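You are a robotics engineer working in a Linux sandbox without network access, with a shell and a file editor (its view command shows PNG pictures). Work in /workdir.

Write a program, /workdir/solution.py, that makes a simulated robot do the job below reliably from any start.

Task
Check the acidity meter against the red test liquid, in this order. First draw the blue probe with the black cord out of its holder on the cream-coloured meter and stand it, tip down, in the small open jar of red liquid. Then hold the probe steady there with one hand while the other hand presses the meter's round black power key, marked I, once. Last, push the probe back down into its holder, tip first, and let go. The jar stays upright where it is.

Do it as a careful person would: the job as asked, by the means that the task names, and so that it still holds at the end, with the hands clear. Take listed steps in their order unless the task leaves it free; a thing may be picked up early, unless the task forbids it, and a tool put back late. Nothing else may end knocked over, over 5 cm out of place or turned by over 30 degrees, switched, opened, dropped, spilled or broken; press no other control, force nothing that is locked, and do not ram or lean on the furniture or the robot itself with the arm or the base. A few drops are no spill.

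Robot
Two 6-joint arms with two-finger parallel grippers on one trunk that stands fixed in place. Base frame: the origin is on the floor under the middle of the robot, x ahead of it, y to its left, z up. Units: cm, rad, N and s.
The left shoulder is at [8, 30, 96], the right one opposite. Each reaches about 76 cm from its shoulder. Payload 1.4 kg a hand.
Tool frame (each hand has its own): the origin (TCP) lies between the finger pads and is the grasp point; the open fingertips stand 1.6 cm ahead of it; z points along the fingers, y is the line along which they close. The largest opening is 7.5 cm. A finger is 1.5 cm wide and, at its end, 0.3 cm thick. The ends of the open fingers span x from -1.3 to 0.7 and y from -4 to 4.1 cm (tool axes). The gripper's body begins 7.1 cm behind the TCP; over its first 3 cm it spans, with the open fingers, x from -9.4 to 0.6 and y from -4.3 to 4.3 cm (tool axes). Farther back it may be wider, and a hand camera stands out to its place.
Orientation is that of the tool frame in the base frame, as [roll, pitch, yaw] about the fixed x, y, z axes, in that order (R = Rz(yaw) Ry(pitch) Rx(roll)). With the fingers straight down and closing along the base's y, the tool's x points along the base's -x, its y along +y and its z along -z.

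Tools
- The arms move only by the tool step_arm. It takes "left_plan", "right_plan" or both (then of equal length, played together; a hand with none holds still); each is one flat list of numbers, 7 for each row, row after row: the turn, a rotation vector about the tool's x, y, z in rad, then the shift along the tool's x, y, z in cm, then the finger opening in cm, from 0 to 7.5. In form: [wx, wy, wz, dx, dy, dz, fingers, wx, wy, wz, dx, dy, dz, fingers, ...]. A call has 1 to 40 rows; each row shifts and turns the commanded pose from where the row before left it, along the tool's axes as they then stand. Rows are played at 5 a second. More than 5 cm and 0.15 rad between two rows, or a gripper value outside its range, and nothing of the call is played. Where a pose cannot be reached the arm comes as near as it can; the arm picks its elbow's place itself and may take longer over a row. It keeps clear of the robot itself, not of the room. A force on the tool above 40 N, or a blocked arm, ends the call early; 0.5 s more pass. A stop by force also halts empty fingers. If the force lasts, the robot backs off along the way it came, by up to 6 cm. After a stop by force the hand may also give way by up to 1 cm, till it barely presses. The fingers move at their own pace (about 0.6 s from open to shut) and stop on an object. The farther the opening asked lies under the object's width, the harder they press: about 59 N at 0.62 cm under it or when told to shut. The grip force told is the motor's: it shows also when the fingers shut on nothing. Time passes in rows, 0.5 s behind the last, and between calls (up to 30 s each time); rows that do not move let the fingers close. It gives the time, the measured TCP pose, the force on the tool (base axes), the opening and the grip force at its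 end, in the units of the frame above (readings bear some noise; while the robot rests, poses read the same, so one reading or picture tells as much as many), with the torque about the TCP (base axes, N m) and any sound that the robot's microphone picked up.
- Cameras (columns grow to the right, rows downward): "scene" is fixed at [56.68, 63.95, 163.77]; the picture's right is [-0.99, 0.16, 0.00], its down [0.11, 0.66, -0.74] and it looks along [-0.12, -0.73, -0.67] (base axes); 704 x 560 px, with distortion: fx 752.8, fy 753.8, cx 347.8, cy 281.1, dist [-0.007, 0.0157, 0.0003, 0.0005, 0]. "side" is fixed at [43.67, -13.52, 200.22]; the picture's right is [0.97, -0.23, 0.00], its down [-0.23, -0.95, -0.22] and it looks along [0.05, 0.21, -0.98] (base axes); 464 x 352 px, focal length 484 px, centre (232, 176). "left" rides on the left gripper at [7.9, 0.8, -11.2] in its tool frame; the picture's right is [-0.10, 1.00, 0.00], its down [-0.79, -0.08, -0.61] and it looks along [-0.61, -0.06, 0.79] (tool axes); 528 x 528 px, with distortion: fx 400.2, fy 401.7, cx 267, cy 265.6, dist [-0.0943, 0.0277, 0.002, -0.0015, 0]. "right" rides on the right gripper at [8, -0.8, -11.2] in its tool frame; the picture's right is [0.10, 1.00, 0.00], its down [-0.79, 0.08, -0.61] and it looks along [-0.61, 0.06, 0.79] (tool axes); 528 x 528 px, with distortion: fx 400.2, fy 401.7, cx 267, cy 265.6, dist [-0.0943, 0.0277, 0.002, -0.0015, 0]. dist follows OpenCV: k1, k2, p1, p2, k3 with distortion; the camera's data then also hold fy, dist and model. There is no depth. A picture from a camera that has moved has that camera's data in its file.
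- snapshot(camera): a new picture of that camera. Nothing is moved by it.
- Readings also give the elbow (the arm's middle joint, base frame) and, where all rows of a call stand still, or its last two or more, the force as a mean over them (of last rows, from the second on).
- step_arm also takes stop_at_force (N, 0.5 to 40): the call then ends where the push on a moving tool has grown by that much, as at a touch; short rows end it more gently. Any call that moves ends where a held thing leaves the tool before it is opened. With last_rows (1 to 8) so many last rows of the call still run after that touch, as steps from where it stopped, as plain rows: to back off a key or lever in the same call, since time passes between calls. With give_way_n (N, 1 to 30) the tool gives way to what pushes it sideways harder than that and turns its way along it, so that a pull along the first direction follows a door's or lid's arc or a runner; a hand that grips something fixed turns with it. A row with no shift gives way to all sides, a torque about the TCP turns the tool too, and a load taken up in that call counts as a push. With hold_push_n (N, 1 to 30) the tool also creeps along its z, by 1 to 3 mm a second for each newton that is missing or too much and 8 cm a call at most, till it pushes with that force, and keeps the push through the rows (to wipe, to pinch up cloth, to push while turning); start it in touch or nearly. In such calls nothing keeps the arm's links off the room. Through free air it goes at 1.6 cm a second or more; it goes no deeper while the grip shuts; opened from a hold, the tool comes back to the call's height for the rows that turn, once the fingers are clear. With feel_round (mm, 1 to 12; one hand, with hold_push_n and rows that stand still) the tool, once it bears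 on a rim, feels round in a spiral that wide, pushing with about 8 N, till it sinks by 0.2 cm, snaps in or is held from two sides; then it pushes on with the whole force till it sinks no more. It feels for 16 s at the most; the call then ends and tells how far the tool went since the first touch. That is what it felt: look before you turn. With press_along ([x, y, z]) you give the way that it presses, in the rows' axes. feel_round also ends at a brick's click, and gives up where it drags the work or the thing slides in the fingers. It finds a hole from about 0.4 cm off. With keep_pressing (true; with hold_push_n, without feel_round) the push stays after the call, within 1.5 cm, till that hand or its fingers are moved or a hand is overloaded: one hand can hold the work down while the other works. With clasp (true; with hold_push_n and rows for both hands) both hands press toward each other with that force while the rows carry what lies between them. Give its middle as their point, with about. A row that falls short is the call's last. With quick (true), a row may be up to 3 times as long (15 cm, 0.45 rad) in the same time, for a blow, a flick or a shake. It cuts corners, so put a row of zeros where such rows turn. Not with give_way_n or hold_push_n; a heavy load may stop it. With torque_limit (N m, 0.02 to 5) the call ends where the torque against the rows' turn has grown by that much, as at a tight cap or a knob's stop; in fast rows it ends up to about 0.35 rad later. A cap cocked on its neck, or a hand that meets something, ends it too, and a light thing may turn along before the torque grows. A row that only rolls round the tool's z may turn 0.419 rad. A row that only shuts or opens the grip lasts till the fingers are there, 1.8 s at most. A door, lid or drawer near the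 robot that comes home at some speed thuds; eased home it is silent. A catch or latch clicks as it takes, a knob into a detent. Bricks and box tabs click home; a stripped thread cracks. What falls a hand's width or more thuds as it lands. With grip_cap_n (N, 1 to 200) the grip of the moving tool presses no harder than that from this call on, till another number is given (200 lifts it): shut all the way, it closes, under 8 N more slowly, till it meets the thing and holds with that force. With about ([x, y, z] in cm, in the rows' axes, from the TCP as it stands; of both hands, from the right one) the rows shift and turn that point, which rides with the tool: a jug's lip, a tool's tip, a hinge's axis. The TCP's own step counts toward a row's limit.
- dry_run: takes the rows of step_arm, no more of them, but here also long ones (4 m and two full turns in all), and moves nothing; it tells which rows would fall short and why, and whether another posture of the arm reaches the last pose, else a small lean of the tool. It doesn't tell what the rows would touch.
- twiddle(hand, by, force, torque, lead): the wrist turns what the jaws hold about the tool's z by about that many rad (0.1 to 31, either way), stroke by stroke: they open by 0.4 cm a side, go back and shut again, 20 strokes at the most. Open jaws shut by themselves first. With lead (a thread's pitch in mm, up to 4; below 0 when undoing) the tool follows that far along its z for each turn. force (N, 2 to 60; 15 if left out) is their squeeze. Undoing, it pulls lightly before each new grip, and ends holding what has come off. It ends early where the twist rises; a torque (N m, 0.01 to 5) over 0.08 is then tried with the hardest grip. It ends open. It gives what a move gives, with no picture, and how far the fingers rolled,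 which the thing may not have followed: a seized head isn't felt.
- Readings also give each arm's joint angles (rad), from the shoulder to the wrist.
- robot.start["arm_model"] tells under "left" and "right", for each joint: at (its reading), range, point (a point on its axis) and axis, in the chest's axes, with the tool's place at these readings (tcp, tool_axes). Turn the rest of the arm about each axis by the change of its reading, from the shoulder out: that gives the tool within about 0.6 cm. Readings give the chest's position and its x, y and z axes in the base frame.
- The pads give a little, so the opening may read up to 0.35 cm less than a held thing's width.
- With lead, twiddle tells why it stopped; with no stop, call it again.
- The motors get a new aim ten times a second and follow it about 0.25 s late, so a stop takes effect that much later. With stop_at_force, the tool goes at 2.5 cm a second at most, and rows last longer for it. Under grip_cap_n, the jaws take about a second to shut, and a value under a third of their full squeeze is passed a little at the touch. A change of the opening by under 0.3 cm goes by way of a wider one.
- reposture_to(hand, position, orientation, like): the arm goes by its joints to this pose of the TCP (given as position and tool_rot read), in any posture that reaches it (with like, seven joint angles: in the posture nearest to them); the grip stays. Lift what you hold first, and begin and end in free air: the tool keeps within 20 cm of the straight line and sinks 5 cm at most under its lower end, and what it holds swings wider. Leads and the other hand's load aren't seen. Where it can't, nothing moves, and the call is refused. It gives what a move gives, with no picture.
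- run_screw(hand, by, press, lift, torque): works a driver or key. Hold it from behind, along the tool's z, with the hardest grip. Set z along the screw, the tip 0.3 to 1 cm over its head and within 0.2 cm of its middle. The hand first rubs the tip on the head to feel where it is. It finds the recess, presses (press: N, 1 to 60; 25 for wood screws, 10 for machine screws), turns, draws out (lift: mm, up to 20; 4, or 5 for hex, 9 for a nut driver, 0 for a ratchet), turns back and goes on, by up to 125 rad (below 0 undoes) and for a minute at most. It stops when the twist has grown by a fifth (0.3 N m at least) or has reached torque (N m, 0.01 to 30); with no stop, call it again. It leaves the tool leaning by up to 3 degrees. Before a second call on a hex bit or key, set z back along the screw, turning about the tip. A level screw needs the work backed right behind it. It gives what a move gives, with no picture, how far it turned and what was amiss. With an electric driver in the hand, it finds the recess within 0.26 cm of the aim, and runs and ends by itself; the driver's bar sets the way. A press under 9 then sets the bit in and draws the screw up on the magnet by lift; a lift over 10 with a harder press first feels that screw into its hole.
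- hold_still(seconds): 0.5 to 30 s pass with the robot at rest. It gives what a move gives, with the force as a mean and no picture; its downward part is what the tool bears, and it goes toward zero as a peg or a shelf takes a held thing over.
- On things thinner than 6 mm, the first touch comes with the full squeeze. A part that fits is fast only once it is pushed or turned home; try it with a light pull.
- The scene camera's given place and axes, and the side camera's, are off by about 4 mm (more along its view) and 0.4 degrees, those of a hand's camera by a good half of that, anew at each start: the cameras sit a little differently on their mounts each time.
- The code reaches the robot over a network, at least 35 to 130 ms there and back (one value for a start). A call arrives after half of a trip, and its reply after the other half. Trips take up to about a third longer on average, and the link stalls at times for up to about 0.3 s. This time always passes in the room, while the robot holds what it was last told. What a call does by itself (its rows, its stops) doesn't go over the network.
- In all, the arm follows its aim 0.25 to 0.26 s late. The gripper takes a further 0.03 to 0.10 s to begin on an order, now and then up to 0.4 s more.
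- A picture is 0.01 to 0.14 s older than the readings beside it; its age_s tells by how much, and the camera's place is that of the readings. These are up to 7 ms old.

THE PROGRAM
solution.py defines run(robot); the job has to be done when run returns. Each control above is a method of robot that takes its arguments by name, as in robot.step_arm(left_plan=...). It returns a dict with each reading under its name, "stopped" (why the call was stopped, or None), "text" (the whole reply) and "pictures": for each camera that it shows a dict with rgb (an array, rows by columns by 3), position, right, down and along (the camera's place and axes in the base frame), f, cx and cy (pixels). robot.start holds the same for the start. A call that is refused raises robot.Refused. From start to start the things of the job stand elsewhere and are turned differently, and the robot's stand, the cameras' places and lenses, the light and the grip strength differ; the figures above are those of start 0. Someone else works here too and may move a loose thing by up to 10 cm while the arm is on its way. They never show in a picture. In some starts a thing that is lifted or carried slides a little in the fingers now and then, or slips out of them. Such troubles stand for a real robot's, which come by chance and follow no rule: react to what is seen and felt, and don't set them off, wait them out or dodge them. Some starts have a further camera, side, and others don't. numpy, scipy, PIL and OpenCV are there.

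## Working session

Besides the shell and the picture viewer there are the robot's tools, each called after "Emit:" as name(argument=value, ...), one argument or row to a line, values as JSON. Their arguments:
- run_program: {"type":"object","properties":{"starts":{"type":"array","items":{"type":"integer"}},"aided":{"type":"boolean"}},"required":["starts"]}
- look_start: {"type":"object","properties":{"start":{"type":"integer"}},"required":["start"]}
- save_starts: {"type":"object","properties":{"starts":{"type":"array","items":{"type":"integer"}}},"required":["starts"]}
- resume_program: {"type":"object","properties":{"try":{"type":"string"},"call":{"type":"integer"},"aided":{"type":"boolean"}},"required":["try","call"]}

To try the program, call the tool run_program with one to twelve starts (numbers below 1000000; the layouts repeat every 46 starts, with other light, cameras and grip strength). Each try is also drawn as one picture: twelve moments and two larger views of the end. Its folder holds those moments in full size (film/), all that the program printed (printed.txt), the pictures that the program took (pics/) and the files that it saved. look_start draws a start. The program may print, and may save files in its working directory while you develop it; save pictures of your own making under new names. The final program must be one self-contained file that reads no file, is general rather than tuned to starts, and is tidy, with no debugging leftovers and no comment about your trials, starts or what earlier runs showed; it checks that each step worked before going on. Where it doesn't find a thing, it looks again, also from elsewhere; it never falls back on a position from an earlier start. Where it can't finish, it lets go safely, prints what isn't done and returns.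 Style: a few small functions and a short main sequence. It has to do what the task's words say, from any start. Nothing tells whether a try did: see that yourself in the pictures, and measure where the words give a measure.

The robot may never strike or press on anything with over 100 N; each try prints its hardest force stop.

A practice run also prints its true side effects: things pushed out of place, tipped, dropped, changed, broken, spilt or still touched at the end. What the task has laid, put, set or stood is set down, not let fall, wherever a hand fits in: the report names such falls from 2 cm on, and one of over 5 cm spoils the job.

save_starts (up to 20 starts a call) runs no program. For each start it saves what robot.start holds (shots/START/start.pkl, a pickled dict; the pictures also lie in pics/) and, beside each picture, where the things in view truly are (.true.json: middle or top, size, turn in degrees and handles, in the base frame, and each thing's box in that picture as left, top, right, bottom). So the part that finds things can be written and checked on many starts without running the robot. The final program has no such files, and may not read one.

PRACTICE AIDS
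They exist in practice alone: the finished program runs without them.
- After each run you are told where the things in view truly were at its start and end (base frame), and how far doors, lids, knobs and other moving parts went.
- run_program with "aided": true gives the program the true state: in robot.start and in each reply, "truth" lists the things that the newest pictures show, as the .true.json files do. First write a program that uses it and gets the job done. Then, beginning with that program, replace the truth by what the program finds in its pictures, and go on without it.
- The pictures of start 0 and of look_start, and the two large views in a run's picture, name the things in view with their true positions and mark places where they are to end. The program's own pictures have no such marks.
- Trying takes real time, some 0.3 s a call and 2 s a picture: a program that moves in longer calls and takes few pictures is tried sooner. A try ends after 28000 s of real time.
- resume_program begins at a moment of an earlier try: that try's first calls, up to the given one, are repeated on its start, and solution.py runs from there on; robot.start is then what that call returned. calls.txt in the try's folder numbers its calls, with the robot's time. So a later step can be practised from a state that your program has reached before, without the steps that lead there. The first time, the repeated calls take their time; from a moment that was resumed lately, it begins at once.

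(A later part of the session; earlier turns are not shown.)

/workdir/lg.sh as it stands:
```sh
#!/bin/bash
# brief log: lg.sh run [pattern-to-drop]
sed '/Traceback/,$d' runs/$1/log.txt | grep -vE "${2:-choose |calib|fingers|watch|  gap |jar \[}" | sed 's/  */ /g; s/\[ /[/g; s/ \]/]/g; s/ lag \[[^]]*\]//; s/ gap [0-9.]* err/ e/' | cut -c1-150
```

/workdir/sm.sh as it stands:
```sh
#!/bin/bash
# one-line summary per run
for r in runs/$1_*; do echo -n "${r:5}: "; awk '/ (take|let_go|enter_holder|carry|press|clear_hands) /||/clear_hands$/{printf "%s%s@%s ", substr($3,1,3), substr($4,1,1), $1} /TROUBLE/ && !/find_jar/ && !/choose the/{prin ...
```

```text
truly, at the start (base frame, cm): meter probe middle [73.5, -7.4, 98.5], turned -90.0 degrees; red buffer jar middle [40.7, -6.4, 93.7], turned -129.0 degrees; meter power key middle [69.5, -12.5, 93.4], slid to -0.0 (shut 0.0, open 0.2); probe holder top [73.5, -7.4, 90.9], turned -90.0 degrees; yellow buffer jar middle [52.0, 35.0, 93.7], turned -90.0 degrees; red screw cap middle [47.0, 14.0, 90.7], turned -90.0 degrees; yellow screw cap middle [52.0, 35.0, 97.1], turned -90.0 degrees; sample jar middle [50.0, 45.0, 93.7], turned -90.0 degrees; white screw cap middle [50.0, 45.0, 97.1], turned -90.0 degrees; thumb nut middle [64.5, 25.0, 93.3], turned -90.0 degrees; supply power switch middle [64.8, -28.8, 93.5], turned to -12.0 degrees (shut -12.0, open 12.0); current knob middle [64.1, -38.0, 93.6], turned to 0.0 degrees (shut 0.0, open 270.0); output key middle [65.0, -32.4, 93.6], slid to -0.0 (shut 0.0, open 0.2); thumb nut middle [64.5, 17.0, 93.3], turned -90.0 degrees; counter zero key middle [65.0, -39.2, 98.3], slid to -0.0 (shut 0.0, open 0.2); bench scale tare button middle [66.1, 42.6, 91.9], slid to -0.0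 (shut 0.0, open 0.2)
truly, at the end (base frame, cm): meter probe middle [73.6, -7.2, 98.5], turned -80.0 degrees; red buffer jar middle [40.9, -6.5, 93.7], turned -128.0 degrees; meter power key middle [69.6, -12.3, 93.4], slid to -0.0 (shut 0.0, open 0.2); probe holder top [73.5, -7.2, 90.9], turned -89.0 degrees; white screw cap middle [50.0, 45.0, 97.1], turned -90.0 degrees; tube clamp lever middle [42.4, -63.5, 101.0], turned to -0.0 degrees (shut 0.0, open 70.0); yellow screw cap middle [52.0, 35.0, 97.1], turned -90.0 degrees; sample jar middle [50.0, 45.0, 93.7], turned -90.0 degrees; pump direction switch middle [46.3, -64.5, 103.9], turned to 0.0 degrees (shut -25.0, open 25.0); pump inlet tube middle [41.5, -62.2, 93.3]; yellow buffer jar middle [52.0, 35.0, 93.7], turned -90.0 degrees; tube connector middle [39.7, -62.9, 90.7], turned -52.0 degrees; green test lead middle [58.6, -51.7, 109.5]; pump track shoe middle [43.4, -69.5, 99.5], slid to -0.0 (shut 0.0, open 0.6); green crocodile clip middle [48.8, -70.4, 118.7], turned -90.0 degrees; pump rotor middle [43.7, -69.4, 96.2], turned to 0.0 degrees (shut 0.0, open 360.0)
truly, parts that move: meter power key slides from 0 (shut) to 2 (open) mm: -0 at the start, -0 to 0.8 on the way, -0 at the end; supply power switch turns from -12 (shut) to 12 (open) degrees: -12 at the start, -12 to -12 on the way, -12 at the end; current knob turns from 0 (shut) to 270 (open) degrees: 0 at the start, 0 to 0 on the way, 0 at the end; output key slides from 0 (shut) to 2 (open) mm: -0 at the start, -0 to -0 on the way, -0 at the end; counter zero key slides from 0 (shut) to 2 (open) mm: -0 at the start, -0 to -0 on the way, -0 at the end; bench scale tare button slides from 0 (shut) to 2 (open) mm: -0 at the start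, -0 to -0 on the way, -0 at the end; calibration key slides from 0 (shut) to 2 (open) mm: -0 at the start, -0 to -0 on the way, -0 at the end; dial turns from 0 (shut) to 355 (open) degrees: 0 at the start, 0 to 0 on the way, 0 at the end
cleared 250

start 1139: the program ran to its end; ended at 398 s after 220 calls; force stops 0; side effects: none; picture: runs/036_start1139/film.png
truly, at the start (base frame, cm): meter probe middle [73.5, -7.4, 98.5], turned -90.0 degrees; red buffer jar middle [58.6, -7.8, 93.7], turned -105.0 degrees; meter power key middle [69.5, -12.5, 93.4], slid to -0.0 (shut 0.0, open 0.2); probe holder top [73.5, -7.4, 90.9], turned -90.0 degrees; yellow buffer jar middle [52.0, 35.0, 93.7], turned -90.0 degrees; red screw cap middle [47.0, 14.0, 90.7], turned -90.0 degrees; yellow screw cap middle [52.0, 35.0, 97.1], turned -90.0 degrees; sample jar middle [50.0, 45.0, 93.7], turned -90.0 degrees; white screw cap middle [50.0, 45.0, 97.1], turned -90.0 degrees; supply power switch middle [64.8, -28.8, 93.5], turned to -12.0 degrees (shut -12.0, open 12.0); thumb nut middle [64.5, 25.0, 93.3], turned -90.0 degrees; current knob middle [64.1, -38.0, 93.6], turned to 0.0 degrees (shut 0.0, open 270.0); output key middle [65.0, -32.4, 93.6], slid to -0.0 (shut 0.0, open 0.2); thumb nut middle [64.5, 17.0, 93.3], turned -90.0 degrees; counter zero key middle [65.0, -39.2, 98.3], slid to -0.0 (shut 0.0, open 0.2); tube clamp lever middle [42.4, -63.5, 101.0], turned to -0.0 degrees (shut 0.0, open 70.0)
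truly, at the end (base frame, cm): meter probe middle [73.7, -7.5, 98.5], turned -101.0 degrees; red buffer jar middle [58.6, -7.8, 93.7], turned -105.0 degrees; meter power key middle [69.5, -12.4, 93.4], slid to -0.0 (shut 0.0, open 0.2); probe holder top [73.5, -7.3, 90.9], turned -90.0 degrees; white screw cap middle [50.0, 45.0, 97.1], turned -90.0 degrees; tube clamp lever middle [42.4, -63.5, 101.0], turned to -0.0 degrees (shut 0.0, open 70.0); yellow screw cap middle [52.0, 35.0, 97.1], turned -90.0 degrees; sample jar middle [50.0, 45.0, 93.7], turned -90.0 degrees; pump direction switch middle [46.3, -64.5, 103.9], turned to 0.0 degrees (shut -25.0, open 25.0); pump inlet tube middle [41.5, -62.2, 93.3]; yellow buffer jar middle [52.0, 35.0, 93.7], turned -90.0 degrees; tube connector middle [39.7, -62.9, 90.7], turned -52.0 degrees; green test lead middle [58.6, -51.7, 109.5]; pump track shoe middle [43.4, -69.5, 99.5], slid to -0.0 (shut 0.0, open 0.6); green crocodile clip middle [48.8, -70.4, 118.7], turned -90.0 degrees; pump rotor middle [43.7, -69.4, 96.2], turned to 0.0 degrees (shut 0.0, open 360.0)
truly, parts that move: meter power key slides from 0 (shut) to 2 (open) mm: -0 at the start, -0 to 0.7 on the way, -0 at the end; supply power switch turns from -12 (shut) to 12 (open) degrees: -12 at the start, -12 to -12 on the way, -12 at the end; current knob turns from 0 (shut) to 270 (open) degrees: 0 at the start, 0 to 0 on the way, 0 at the end; output key slides from 0 (shut) to 2 (open) mm: -0 at the start, -0 to -0 on the way, -0 at the end; counter zero key slides from 0 (shut) to 2 (open) mm: -0 at the start, -0 to -0 on the way, -0 at the end; tube clamp lever turns from 0 (shut) to 70 (open) degrees: -0 at the start, -0 to -0 on the way, -0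 at the end; calibration key slides from 0 (shut) to 2 (open) mm: -0 at the start, -0 to -0 on the way, -0 at the end; pump speed knob turns from 0 (shut) to 270 (open) degrees: 135 at the start, 135 to 135 on the way, 135 at the end
cleared 220
```

```bash
cd /workdir && ./sm.sh 036 && ./lg.sh 036_start1129 | sed -n '/put_back/,$p' | head -90
```

```text
036_start1107: takr@24 carr@45 letr@71 takl@77 prer@103 letl@139 takr@145 carr@171 entr@175 letr@225 cle@231 elbow 0 meter [-0.35-0.040.]3.2
036_start1108: takr@24 carr@44 letr@68 takl@74 prer@101 letl@135 takr@141 carr@170 entr@173 letr@206 cle@212 elbow 0 meter [0.0.09-0.]
036_start1109: takr@18 carr@40 letr@65 takl@70 prer@97 letl@129 takr@134 carr@161 entr@165 letr@207 cle@212 elbow 0 meter [-0.210.070.]3.0
036_start1113: takr@24 carr@46 letr@70 takl@76 prer@103 letl@136 takr@142 carr@172 entr@175 entr@206 letr@233 cle@239 elbow 0 meter [-0.060.06-0.]0.3
036_start1115: takr@24 carr@45 letr@67 takl@73 prer@98 letl@131 takr@137 carr@164 entr@167 letr@198 cle@204 elbow 0 meter [-0.030.030.]0.4
036_start1120: takr@24 carr@44 letr@72 takl@78 prer@103 letl@139 takr@145 carr@176 entr@180 letr@215 cle@221 elbow 0 meter [0.070.09-0.]
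036_start1127: takr@23 carr@41 letr@57 takl@62 prer@86 letl@119 takr@124 carr@149 entr@152 letr@179 cle@184 elbow 0 meter 
036_start1129: takr@24 carr@44 letr@66 takl@72 prer@100 letl@137 takr@143 TROt@148 
   !! 148   263          TROUBLE take the probe is not to be seen 
cle@148 takl@169 TROt@173 
   !! 173   306        TROUBLE take the probe is not to be seen 
cle@173 TROc@198 
   !! 198   348    TROUBLE clear_hands the probe is not to be seen 
takl@198 TROt@202 
   !! 202   353        TROUBLE take the probe is not to be seen 
cle@202 TROc@227 
   !! 227   395    TROUBLE clear_hands the probe is not to be seen 
elbow 0 meter [0.060.09-0.]
036_start1131: takr@24 carr@46 letr@82 takl@88 prer@114 letl@151 takr@157 carr@184 entr@187 letr@219 cle@225 elbow 0 meter [-0.20.180.]2.1
036_start1133: takr@24 carr@43 letr@70 takl@76 prer@104 prer@135 letl@168 takr@174 carr@203 entr@207 letr@240 cle@246 elbow 0 meter [0.0.25-0.]
036_start1139: takr@24 carr@46 letr@69 takl@75 prer@102 letl@136 takr@142 carr@173 entr@176 letr@210 cle@216 elbow 0 meter [-0.040.05-0.]0.0
036_start1145: takr@18 carr@34 letr@58 takl@63 prer@85 letl@123 takr@128 carr@149 entr@152 letr@182 cle@187 elbow 0 meter 
135 238 put_back
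137 246 follow r [-27.04 -15.81 18.39] [38. 45. -13.] el 1.46 e [5.21 -1.62 0.27]
137 246 let_go left
138 248 TEXT heard: thud
139 254 follow l [-26.72 0.24 14.61] [-43. 11. -0.] el 1.85 e [0.03 -0. -0.25]
143 254 jar? [-13.75 -5.9] [0. 0.78 0.64 0.67] 
143 254 probe [-13.95 -4.41 7.46] tip [-14.43 -7.37 0.59] tilt 23.6 [0.02 0.19 0.1 0.31] 
143 254 fetch
143 254 choose_carrier
143 254 hold_in_jar right
143 254 take right
145 263 follow l [-22.22 3.65 15.36] [-53. 42. 1.] el 0.79 e [-0.04 -0.13 -0.07]
148 263 jar? [-13.79 -5.79] [0.53 0.28 0.47] 
148 263 probe [-13.37 -5.4 7.92] tip [-13.28 -4.39 0.49] tilt 7.8 [0.02 0. 0.23] 
148 263 TROUBLE take the probe is not to be seen 
148 263 clear_hands
149 268 follow r [-50.42 -33.62 25.9] [-22. 56. -4.] el 1.43 e [-0.32 0.09 0.19]
150 275 follow l [-49.39 47.88 25.08] [16. 57. 4.] el 1.43 e [-0.08 -0.16 -0.01]
152 275 probe [-13.62 -5.1 7.82] tip [-14.71 -4.49 0.42] tilt 9.5 [0.04 0.15] 
154 275 probe [-13.46 -5.32 7.86] tip [-14.36 -5.55 0.42] tilt 7.1 [0.06 0.21] 
155 280 follow r [-47.96 -17.03 25.78] [24. 56. -4.] el 1.43 e [-0.06 0.03 0.07]
159 284 follow r [-50.1 -33.88 25.4] [-22. 57. -4.] el 1.44 e [-0. -0.18 -0.31]
159 284 probe [-13.37 -5.49 7.88] tip [-14.22 -6.31 0.47] tilt 9.1 [0.06 0.06 0.19] 
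160 288 follow l [-47.38 31.63 24.81] [-31. 58. 3.] el 1.44 e [0.06 -0.17 -0.27]
164 292 follow l [-49.41 48.02 25.32] [17. 57. 4.] el 1.43 e [-0.1 -0.02 0.23]
164 292 probe [-13.68 -5.15 7.73] tip [-14.84 -4.34 0.37] tilt 10.8 [0.04 0.04 0.17] 
165 296 follow r [-52.19 -9.69 25.63] [47. 56. -4.] el 1.44 e [-0.41 -0.28 -0.07]
169 302 follow r [-50.01 -33.91 25.63] [-23. 56. -5.] el 1.44 e [0.09 -0.2 -0.08]
169 302 probe [-13.4 -5.35 7.89] tip [-14.01 -5.09 0.42] tilt 5.1 [0.08 0.04 0.27] 
169 302 put_back
169 302 hold_in_jar left
169 302 take left
170 306 follow r [-24.2 -12.08 16.46] [33. 46. -1.] el 1.38 e [-0.21 -0.2 -0.05]
173 306 probe [-14.18 -4.69 7.77] tip [-13.67 -4.83 0.29] tilt 4.1 [0.12 0.06 0.] 
173 306 TROUBLE take the probe is not to be seen 
173 306 clear_hands
174 312 follow r [-50.58 -33.29 25.51] [-23. 56. -5.] el 1.45 e [-0.3 0.11 -0.16]
176 312 probe [-13.46 -5.32 7.92] tip [-14.12 -5.23 0.45] tilt 5.1 [0.04 0.25] 
178 312 probe [-13.45 -5.38 7.87] tip [-14.31 -5.66 0.42] tilt 7.0 [0.04 0.19] 
179 316 follow r [-48.29 -17.15 25.48] [24. 57. -4.] el 1.44 e [-0.3 -0.21 -0.19]
183 320 follow r [-50.22 -33.73 25.7] [-23. 56. -5.] el 1.43 e [0.05 -0.33 0.02]
184 324 follow l [-47.37 31.68 24.78] [-30. 58. 3.] el 1.44 e [0.07 -0.11 -0.3]
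188 328 follow l [-49.35 47.99 25.23] [17. 57. 5.] el 1.43 e [-0.04 -0.05 0.14]
188 328 probe [-13.62 -5.14 7.84] tip [-14.65 -4.33 0.45] tilt 10.0 [0. 0.06 0.23] 
189 333 follow r [-52.13 -9.61 25.4] [47. 57. -4.] el 1.45 e [-0.36 -0.26 -0.27]
193 338 follow r [-50.18 -33.79 25.51] [-23. 56. -5.] el 1.43 e [0.1 -0.39 -0.17]
193 338 probe [-13.37 -5.41 7.93] tip [-13.67 -4.94 0.45] tilt 4.3 [0.08 0.04 0.25] 
194 343 follow l [-51.14 24.37 25.11] [-53. 58. 3.] el 1.42 e [0.2 -0.06 0.03]
198 348 follow l [-49.37 47.99 25.08] [17. 57. 4.] el 1.44 e [-0.06 -0.05 -0.01]
198 348 probe [-13.51 -5.22 7.74] tip [-14.48 -5.37 0.31] tilt 7.6 [0.04 0.06 0.21] 
198 348 TROUBLE clear_hands the probe is not to be seen 
198 348 put_back
198 348 hold_in_jar left
198 348 take left
199 353 follow r [-24.28 -11.09 17.19] [40. 48. 1.] el 1.25 e [-0.1 -0.21 0.02]
202 353 probe [-13.62 -4.85 7.85] tip [-14.43 -6.62 0.61] tilt 15.1 [0.12 0.08 0.15] 
202 353 TROUBLE take the probe is not to be seen 
202 353 clear_hands
203 358 follow r [-50.48 -33.4 25.53] [-23. 56. -5.] el 1.44 e [-0.23 -0.01 -0.14]
205 358 probe [-13.46 -5.33 7.89] tip [-14.35 -5.47 0.45] tilt 7.0 [0.06 0.17] 
207 358 probe [-13.59 -5.14 7.89] tip [-14.62 -4.85 0.46] tilt 8.2 [0.06 0.21] 
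208 363 follow r [-48.14 -16.9 25.55] [24. 57. -4.] el 1.43 e [-0.19 0.01 -0.13]
212 367 follow r [-50.54 -33.62 25.54] [-24. 56. -6.] el 1.44 e [-0.28 -0.23 -0.14]
212 367 probe [-13.35 -5.45 7.84] tip [-14.15 -6.07 0.41] tilt 7.7 [0.06 0.06 0.17] 
213 371 follow l [-47.38 31.69 24.96] [-30. 57. 3.] el 1.43 e [0.06 -0.11 -0.13]
217 375 follow l [-49.42 48.05 25.09] [17. 57. 4.] el 1.44 e [-0.11 0.01 0.]
217 375 probe [-13.68 -5.15 7.73] tip [-14.96 -4.57 0.36] tilt 10.8 [0.02 0.04 0.17] 
218 380 follow r [-51.98 -9.3 25.25] [47. 57. -4.] el 1.45 e [-0.25 0.01 -0.43]
222 385 follow r [-50.35 -33.55 25.68] [-23. 56. -5.] el 1.43 e [-0.1 -0.16 0.01]
222 385 probe [-13.33 -5.34 7.91] tip [-13.79 -4.98 0.43] tilt 4.4 [0.08 0.04 0.23] 
223 390 follow l [-51.23 24.31 25.01] [-53. 58. 3.] el 1.43 e [0.11 -0.12 -0.07]
227 395 follow l [-49.3 48.05 25.03] [17. 57. 4.] el 1.44 e [0.01 0.01 -0.06]
227 395 probe [-13.66 -5.19 7.75] tip [-15.13 -5.23 0.39] tilt 11.3 [0.04 0.04 0.12] 
227 395 TROUBLE clear_hands the probe is not to be seen 
```

View /workdir/runs/036_start1129/film.png

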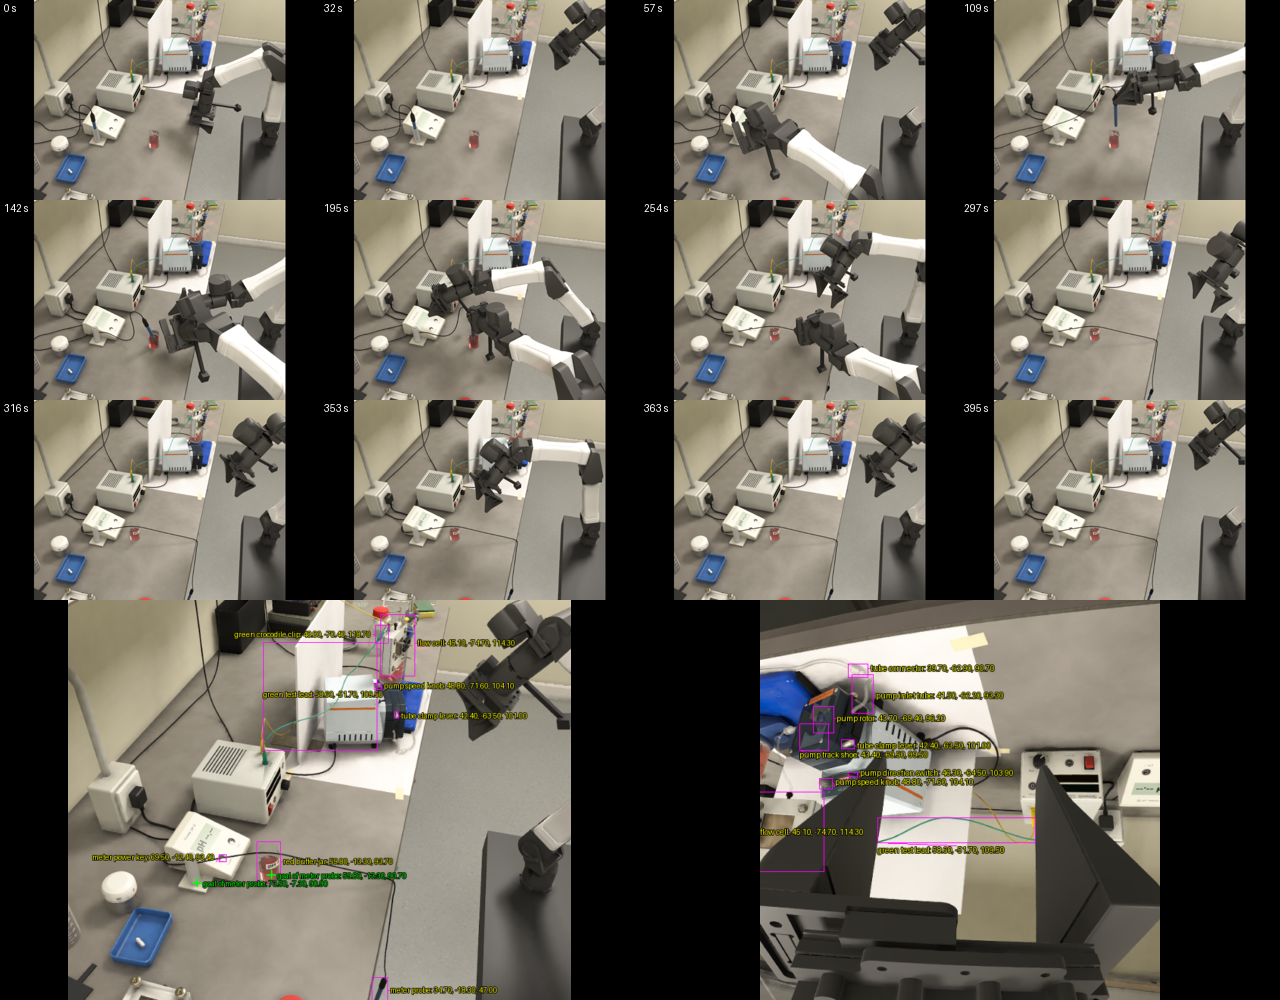

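```bash
cd /workdir && awk '$1>=88 && $1<=143' runs/036_start1129/log.txt | sed 's/  */ /g; s/\[ /[/g' | grep -v 'ink 0' | cut -c1-190; sed -n 130,142p runs/036_start1129/calls.txt | cut -c1-250; ls runs/036_start1129/ runs/036_start1129/film; ls runs/036_start1129/pics | grep png | sed -n 60,110p | tr '\n' ' '
```

```text
 88 179 follow l [-22.51 -3.83 0.88] [-43. 12. -0.] el 1.51 lag [-0.2 -0.6 1.1 -1.5 -0.3 0.3] gap 1.41 err [0.02 0.01 -0.03]
 89 180 steer l [1] [-22.43 -3.95 0.87] [-43. 11. -0.] el 1.52 lag [-0.1 -0.2 0.5 -0.4 -0.2 0.3] gap 1.41
 90 182 steer l [1] [-22.35 -4.01 0.82] [-43. 11. -0.] el 1.53 lag [-0.2 0.3 0.1 0.5 -0.4 0.2] gap 1.41
 91 184 steer l [1] [-22.34 -4. 0.79] [-43. 11. -0.] el 1.53 lag [-0.2 0.7 0. 0.5 -0.3 0.2] gap 1.41
 95 184 calib right [0.99] before [-0. 0.02 -0.02] [0.6 0.4 -1.3 -0.7 2.8 0.4] [-0.69 0.53 0.06]
 95 184 jar [-22.13 -3.98] [0. 0.47 0.72 0.08] True 
 95 184 probe [-22.08 -4.47 8.2 ] tip [-22.51 -4.07 0.73] tilt 4.5 [0.46 0.48 0.1 0.17] 
 95 184 held [-0.26 0.11 12.78] pitch 6 gap 1.41
 95 184 press_key right
 96 188 gap r 2.19
 96 188 hover right
 96 188 choose r [0.26 0.07 0. ] cost 22.4 gap 0.6 spare 3.1
 97 195 follow r [-4.69 -6.64 11.54] [20. 25. 2.] el 1.0 lag [0.2 1.3 -0.9 0.4 -0.3 0.4] gap 2.19 err [-0.18 -0.08 0.38]
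100 195 calib right [0.63] before [-0.02 0.09 0.32] [0.3 1.2 -2. -0.6 2.7 0.2] [-0.91 0.82 0.19]
100 195 jar [-22.07 -3.87] [0. 0.75 0.17] True 
100 195 press right
100 195 choose r [0.27 0.07 0.01] cost 22.5 gap 0.6 spare 2.9
101 198 follow r [-4.46 -6.57 6.77] [21. 30. 2.] el 0.99 lag [-0.1 1.2 -1. 0.3 -0.2 -0.2] gap 2.19 err [-0.17 -0.07 0.28]
102 199 steer r [3, 4] [-4.26 -6.6 6.86] [21. 29. 2.] el 0.99 lag [0. 1. -0.9 0.5 -0.1 -0.2] gap 2.19
103 201 steer r [3, 4] [-4.28 -6.52 6.86] [21. 29. 2.] el 0.99 lag [-0. 1. -0.9 0.6 -0.3 -0.2] gap 2.19
104 204 steer r [1] [-4.28 -6.42 5.14] [21. 30. 2.] el 0.99 lag [-0.1 2.5 -1. 0.8 -0.3 -0.2] gap 2.19
105 206 steer r [3, 4, 5] [-4.24 -6.49 5.05] [24. 30. -6.] el 0.99 lag [0. 2.4 -0.8 1. -0.3 -0.4] gap 2.19
107 207 steer r [3, 4, 5] [-4.25 -6.48 5.04] [25. 31. -7.] el 0.98 lag [-0. 2.1 -0.2 0.4 -0.4 -0.4] gap 2.19
109 208 steer r [3, 4, 5] [-4.22 -6.47 5.04] [25. 31. -7.] el 0.99 lag [-0. 2.3 -0.6 0.9 -0.4 -0.5] gap 2.19
111 209 steer r [3, 4, 5] [-4.23 -6.48 5.02] [25. 31. -8.] el 0.99 lag [-0. 2.2 -0.5 0.8 -0.4 -0.4] gap 2.19
113 211 steer r [3, 4, 5] [-4.23 -6.48 5.01] [25. 31. -8.] el 0.99 lag [0. 2.2 -0.6 0.8 -0.3 -0.4] gap 2.19
115 212 steer r [3, 4, 5] [-4.24 -6.48 5. ] [26. 31. -9.] el 0.98 lag [0. 2.1 -0.1 0.4 -0.2 -0.4] gap 2.19
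117 213 steer r [3, 4, 5] [-4.17 -6.45 5.01] [26. 31. -10.] el 0.98 lag [-0. 2. -0.3 0.8 -0.3 -0.4] gap 2.19
119 215 steer r [3, 4, 5] [-4.16 -6.44 5.01] [26. 31. -10.] el 0.98 lag [-0. 2. -0.1 0.7 -0.2 -0.4] gap 2.19
121 216 steer r [3, 4, 5] [-4.15 -6.43 5.01] [26. 31. -11.] el 0.98 lag [-0. 2. -0.1 0.8 -0.2 -0.4] gap 2.19
123 217 steer r [3, 4, 5] [-4.15 -6.39 5.02] [26. 31. -12.] el 0.98 lag [-0.1 2. -0.2 0.9 -0.3 -0.6] gap 2.19
125 218 TEXT heard: click
125 218 steer r [3, 4, 5] [-4.13 -6.42 5.02] [27. 31. -12.] el 0.98 lag [-0. 2. -0.2 1.1 -0.2 -0.6] gap 2.19
127 220 steer r [3, 4, 5] [-4.13 -6.38 5.01] [27. 31. -13.] el 0.98 lag [-0. 1.9 -0.1 1. -0.2 -0.7] gap 2.19
128 220 ink 1 key 0
129 222 steer r [3, 4, 5] [-3.94 -6.17 5.26] [22. 30. 1.] el 0.98 lag [-0.1 1.9 -0.2 0.9 -0.1 0.5] gap 2.19
130 225 steer r [1] [-4.28 -6.29 6.64] [22. 29. 1.] el 0.99 lag [-0. -0.6 -1. 0.5 -0. 0.2] gap 2.19
130 225 hover right
130 225 choose r [0.27 0.08 0. ] cost 22.5 gap 0.6 spare 2.9
131 230 follow r [-4.73 -6.64 11.51] [20. 25. 1.] el 1.01 lag [0.1 1.6 -1.8 0.9 -0.5 -0.1] gap 2.19 err [-0.25 -0.11 0.32]
134 230 METER [0.06 0.09 -0. ] -0.4
134 230 jar [-22.04 -3.86] [0. 0.78 0.28] True 
134 230 ink 1 key 0
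135 238 put_back
135 238 watch right
136 240 gap r 7.5
136 240 choose r [0.48 0.02 3. 0.03 0.04] cost 6.0 gap 6.1 spare 6.0
137 246 follow r [-27.04 -15.81 18.39] [38. 45. -13.] el 1.46 lag [0.6 -2.7 0.3 12.2 -5.9 -0.2] gap 7.43 err [5.21 -1.62 0.27]
137 246 let_go left
138 248 TEXT heard: thud
138 248 gap l 4.51
138 248 choose l [0.] cost 0.0 gap 4.5 spare 13.2
139 254 follow l [-26.72 0.24 14.61] [-43. 11. -0.] el 1.85 lag [-0. -0.8 0.5 -0.6 -0. 0.2] gap 4.51 err [0.03 -0. -0.25]
143 254 calib right [0.85] before [-0.08 0.38 -0.03] [0.8 1. -1.6 -1.3 2.8 1. ] [-0.94 0.19 0.1 ]
143 254 jar? [-13.75 -5.9 ] [0. 0.78 0.64 0.67] 
143 254 jar [-13.75 -5.9 ] [0. 0.78 0.64 0.67] True 
143 254 probe [-13.95 -4.41 7.46] tip [-14.43 -7.37 0.59] tilt 23.6 [0.02 0.19 0.1 0.31] 
143 254 fetch
143 254 choose_carrier
143 254 choose l [0.01 -0.08 -0.41 0.4 0.31] cost 27.7 gap 0.6 spare 0.0
143 254 choose r [0.46 -0.09 -0.16 -0.01 0.52] cost 12.1 gap 1.5 spare 0.5
143 254 hold_in_jar right
143 254 take right
143 254 watch left
130 225.3 s step_arm
131 230.5 s step_arm
132 230.6 s snapshot
133 230.7 s snapshot
134 230.8 s snapshot
135 237.6 s hold_still
136 239.8 s step_arm
137 246.2 s step_arm
138 248.2 s step_arm
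139 253.5 s step_arm
140 253.6 s snapshot
141 253.7 s snapshot
142 253.8 s snapshot
runs/036_start1129/:
calls.txt
film
film.png
fits.pkl
log.txt
pics
printed.txt
solution.py

runs/036_start1129/film:
00_0s.png
01_32s.png
02_57s.png
03_109s.png
04_142s.png
05_195s.png
06_254s.png
07_297s.png
08_316s.png
09_353s.png
10_363s.png
11_395s.png
120_scene.png 121_side.png 128_right.png 130_right.png 132_right.png 134_right.png 136_right.png 138_right.png 140_right.png 142_right.png 144_right.png 147_right.png 149_right.png 151_right.png 156_right.png 157_scene.png 158_side.png 165_left.png 166_right.png 167_scene.png 168_side.png 171_left.png 172_scene.png 173_side.png 176_scene.png 177_side.png 178_scene.png 179_side.png 181_right.png 182_scene.png 183_side.png 186_left.png 187_scene.png 188_side.png 191_right.png 192_scene.png 193_side.png 196_right.png 197_scene.png 198_side.png 200_scene.png 201_side.png 202_scene.png 203_side.png 205_right.png 206_scene.png 207_side.png 210_left.png 211_scene.png 212_side.png 215_right.png 
```

```bash
cd /workdir/runs/036_start1129/pics && python - <<'E'
import cv2,numpy as np
fs=['119_right.png','120_scene.png','121_side.png','156_right.png','157_scene.png','158_side.png','166_right.png','167_scene.png','168_side.png']
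import glob
print(sorted(glob.glob('1[01]*png')))
ims=[]
for f in fs:
    im=cv2.imread(f)
    if im is None: im=np.zeros((528,528,3),'u1')
    if 'scene' in f: im=cv2.resize(im[150:480,60:500],None,fx=1.4,fy=1.4,interpolation=cv2.INTER_CUBIC)
    ims.append(cv2.resize(im,(int(im.shape[1]*440/im.shape[0]),440)))
rows=[np.hstack(ims[i:i+3]) for i in(0,3,6)]
cv2.imwrite('/workdir/o.png',np.vstack(rows))
E
```

```text
['100_scene.png', '101_side.png', '112_left.png', '113_right.png', '114_scene.png', '115_side.png', '119_right.png']
```

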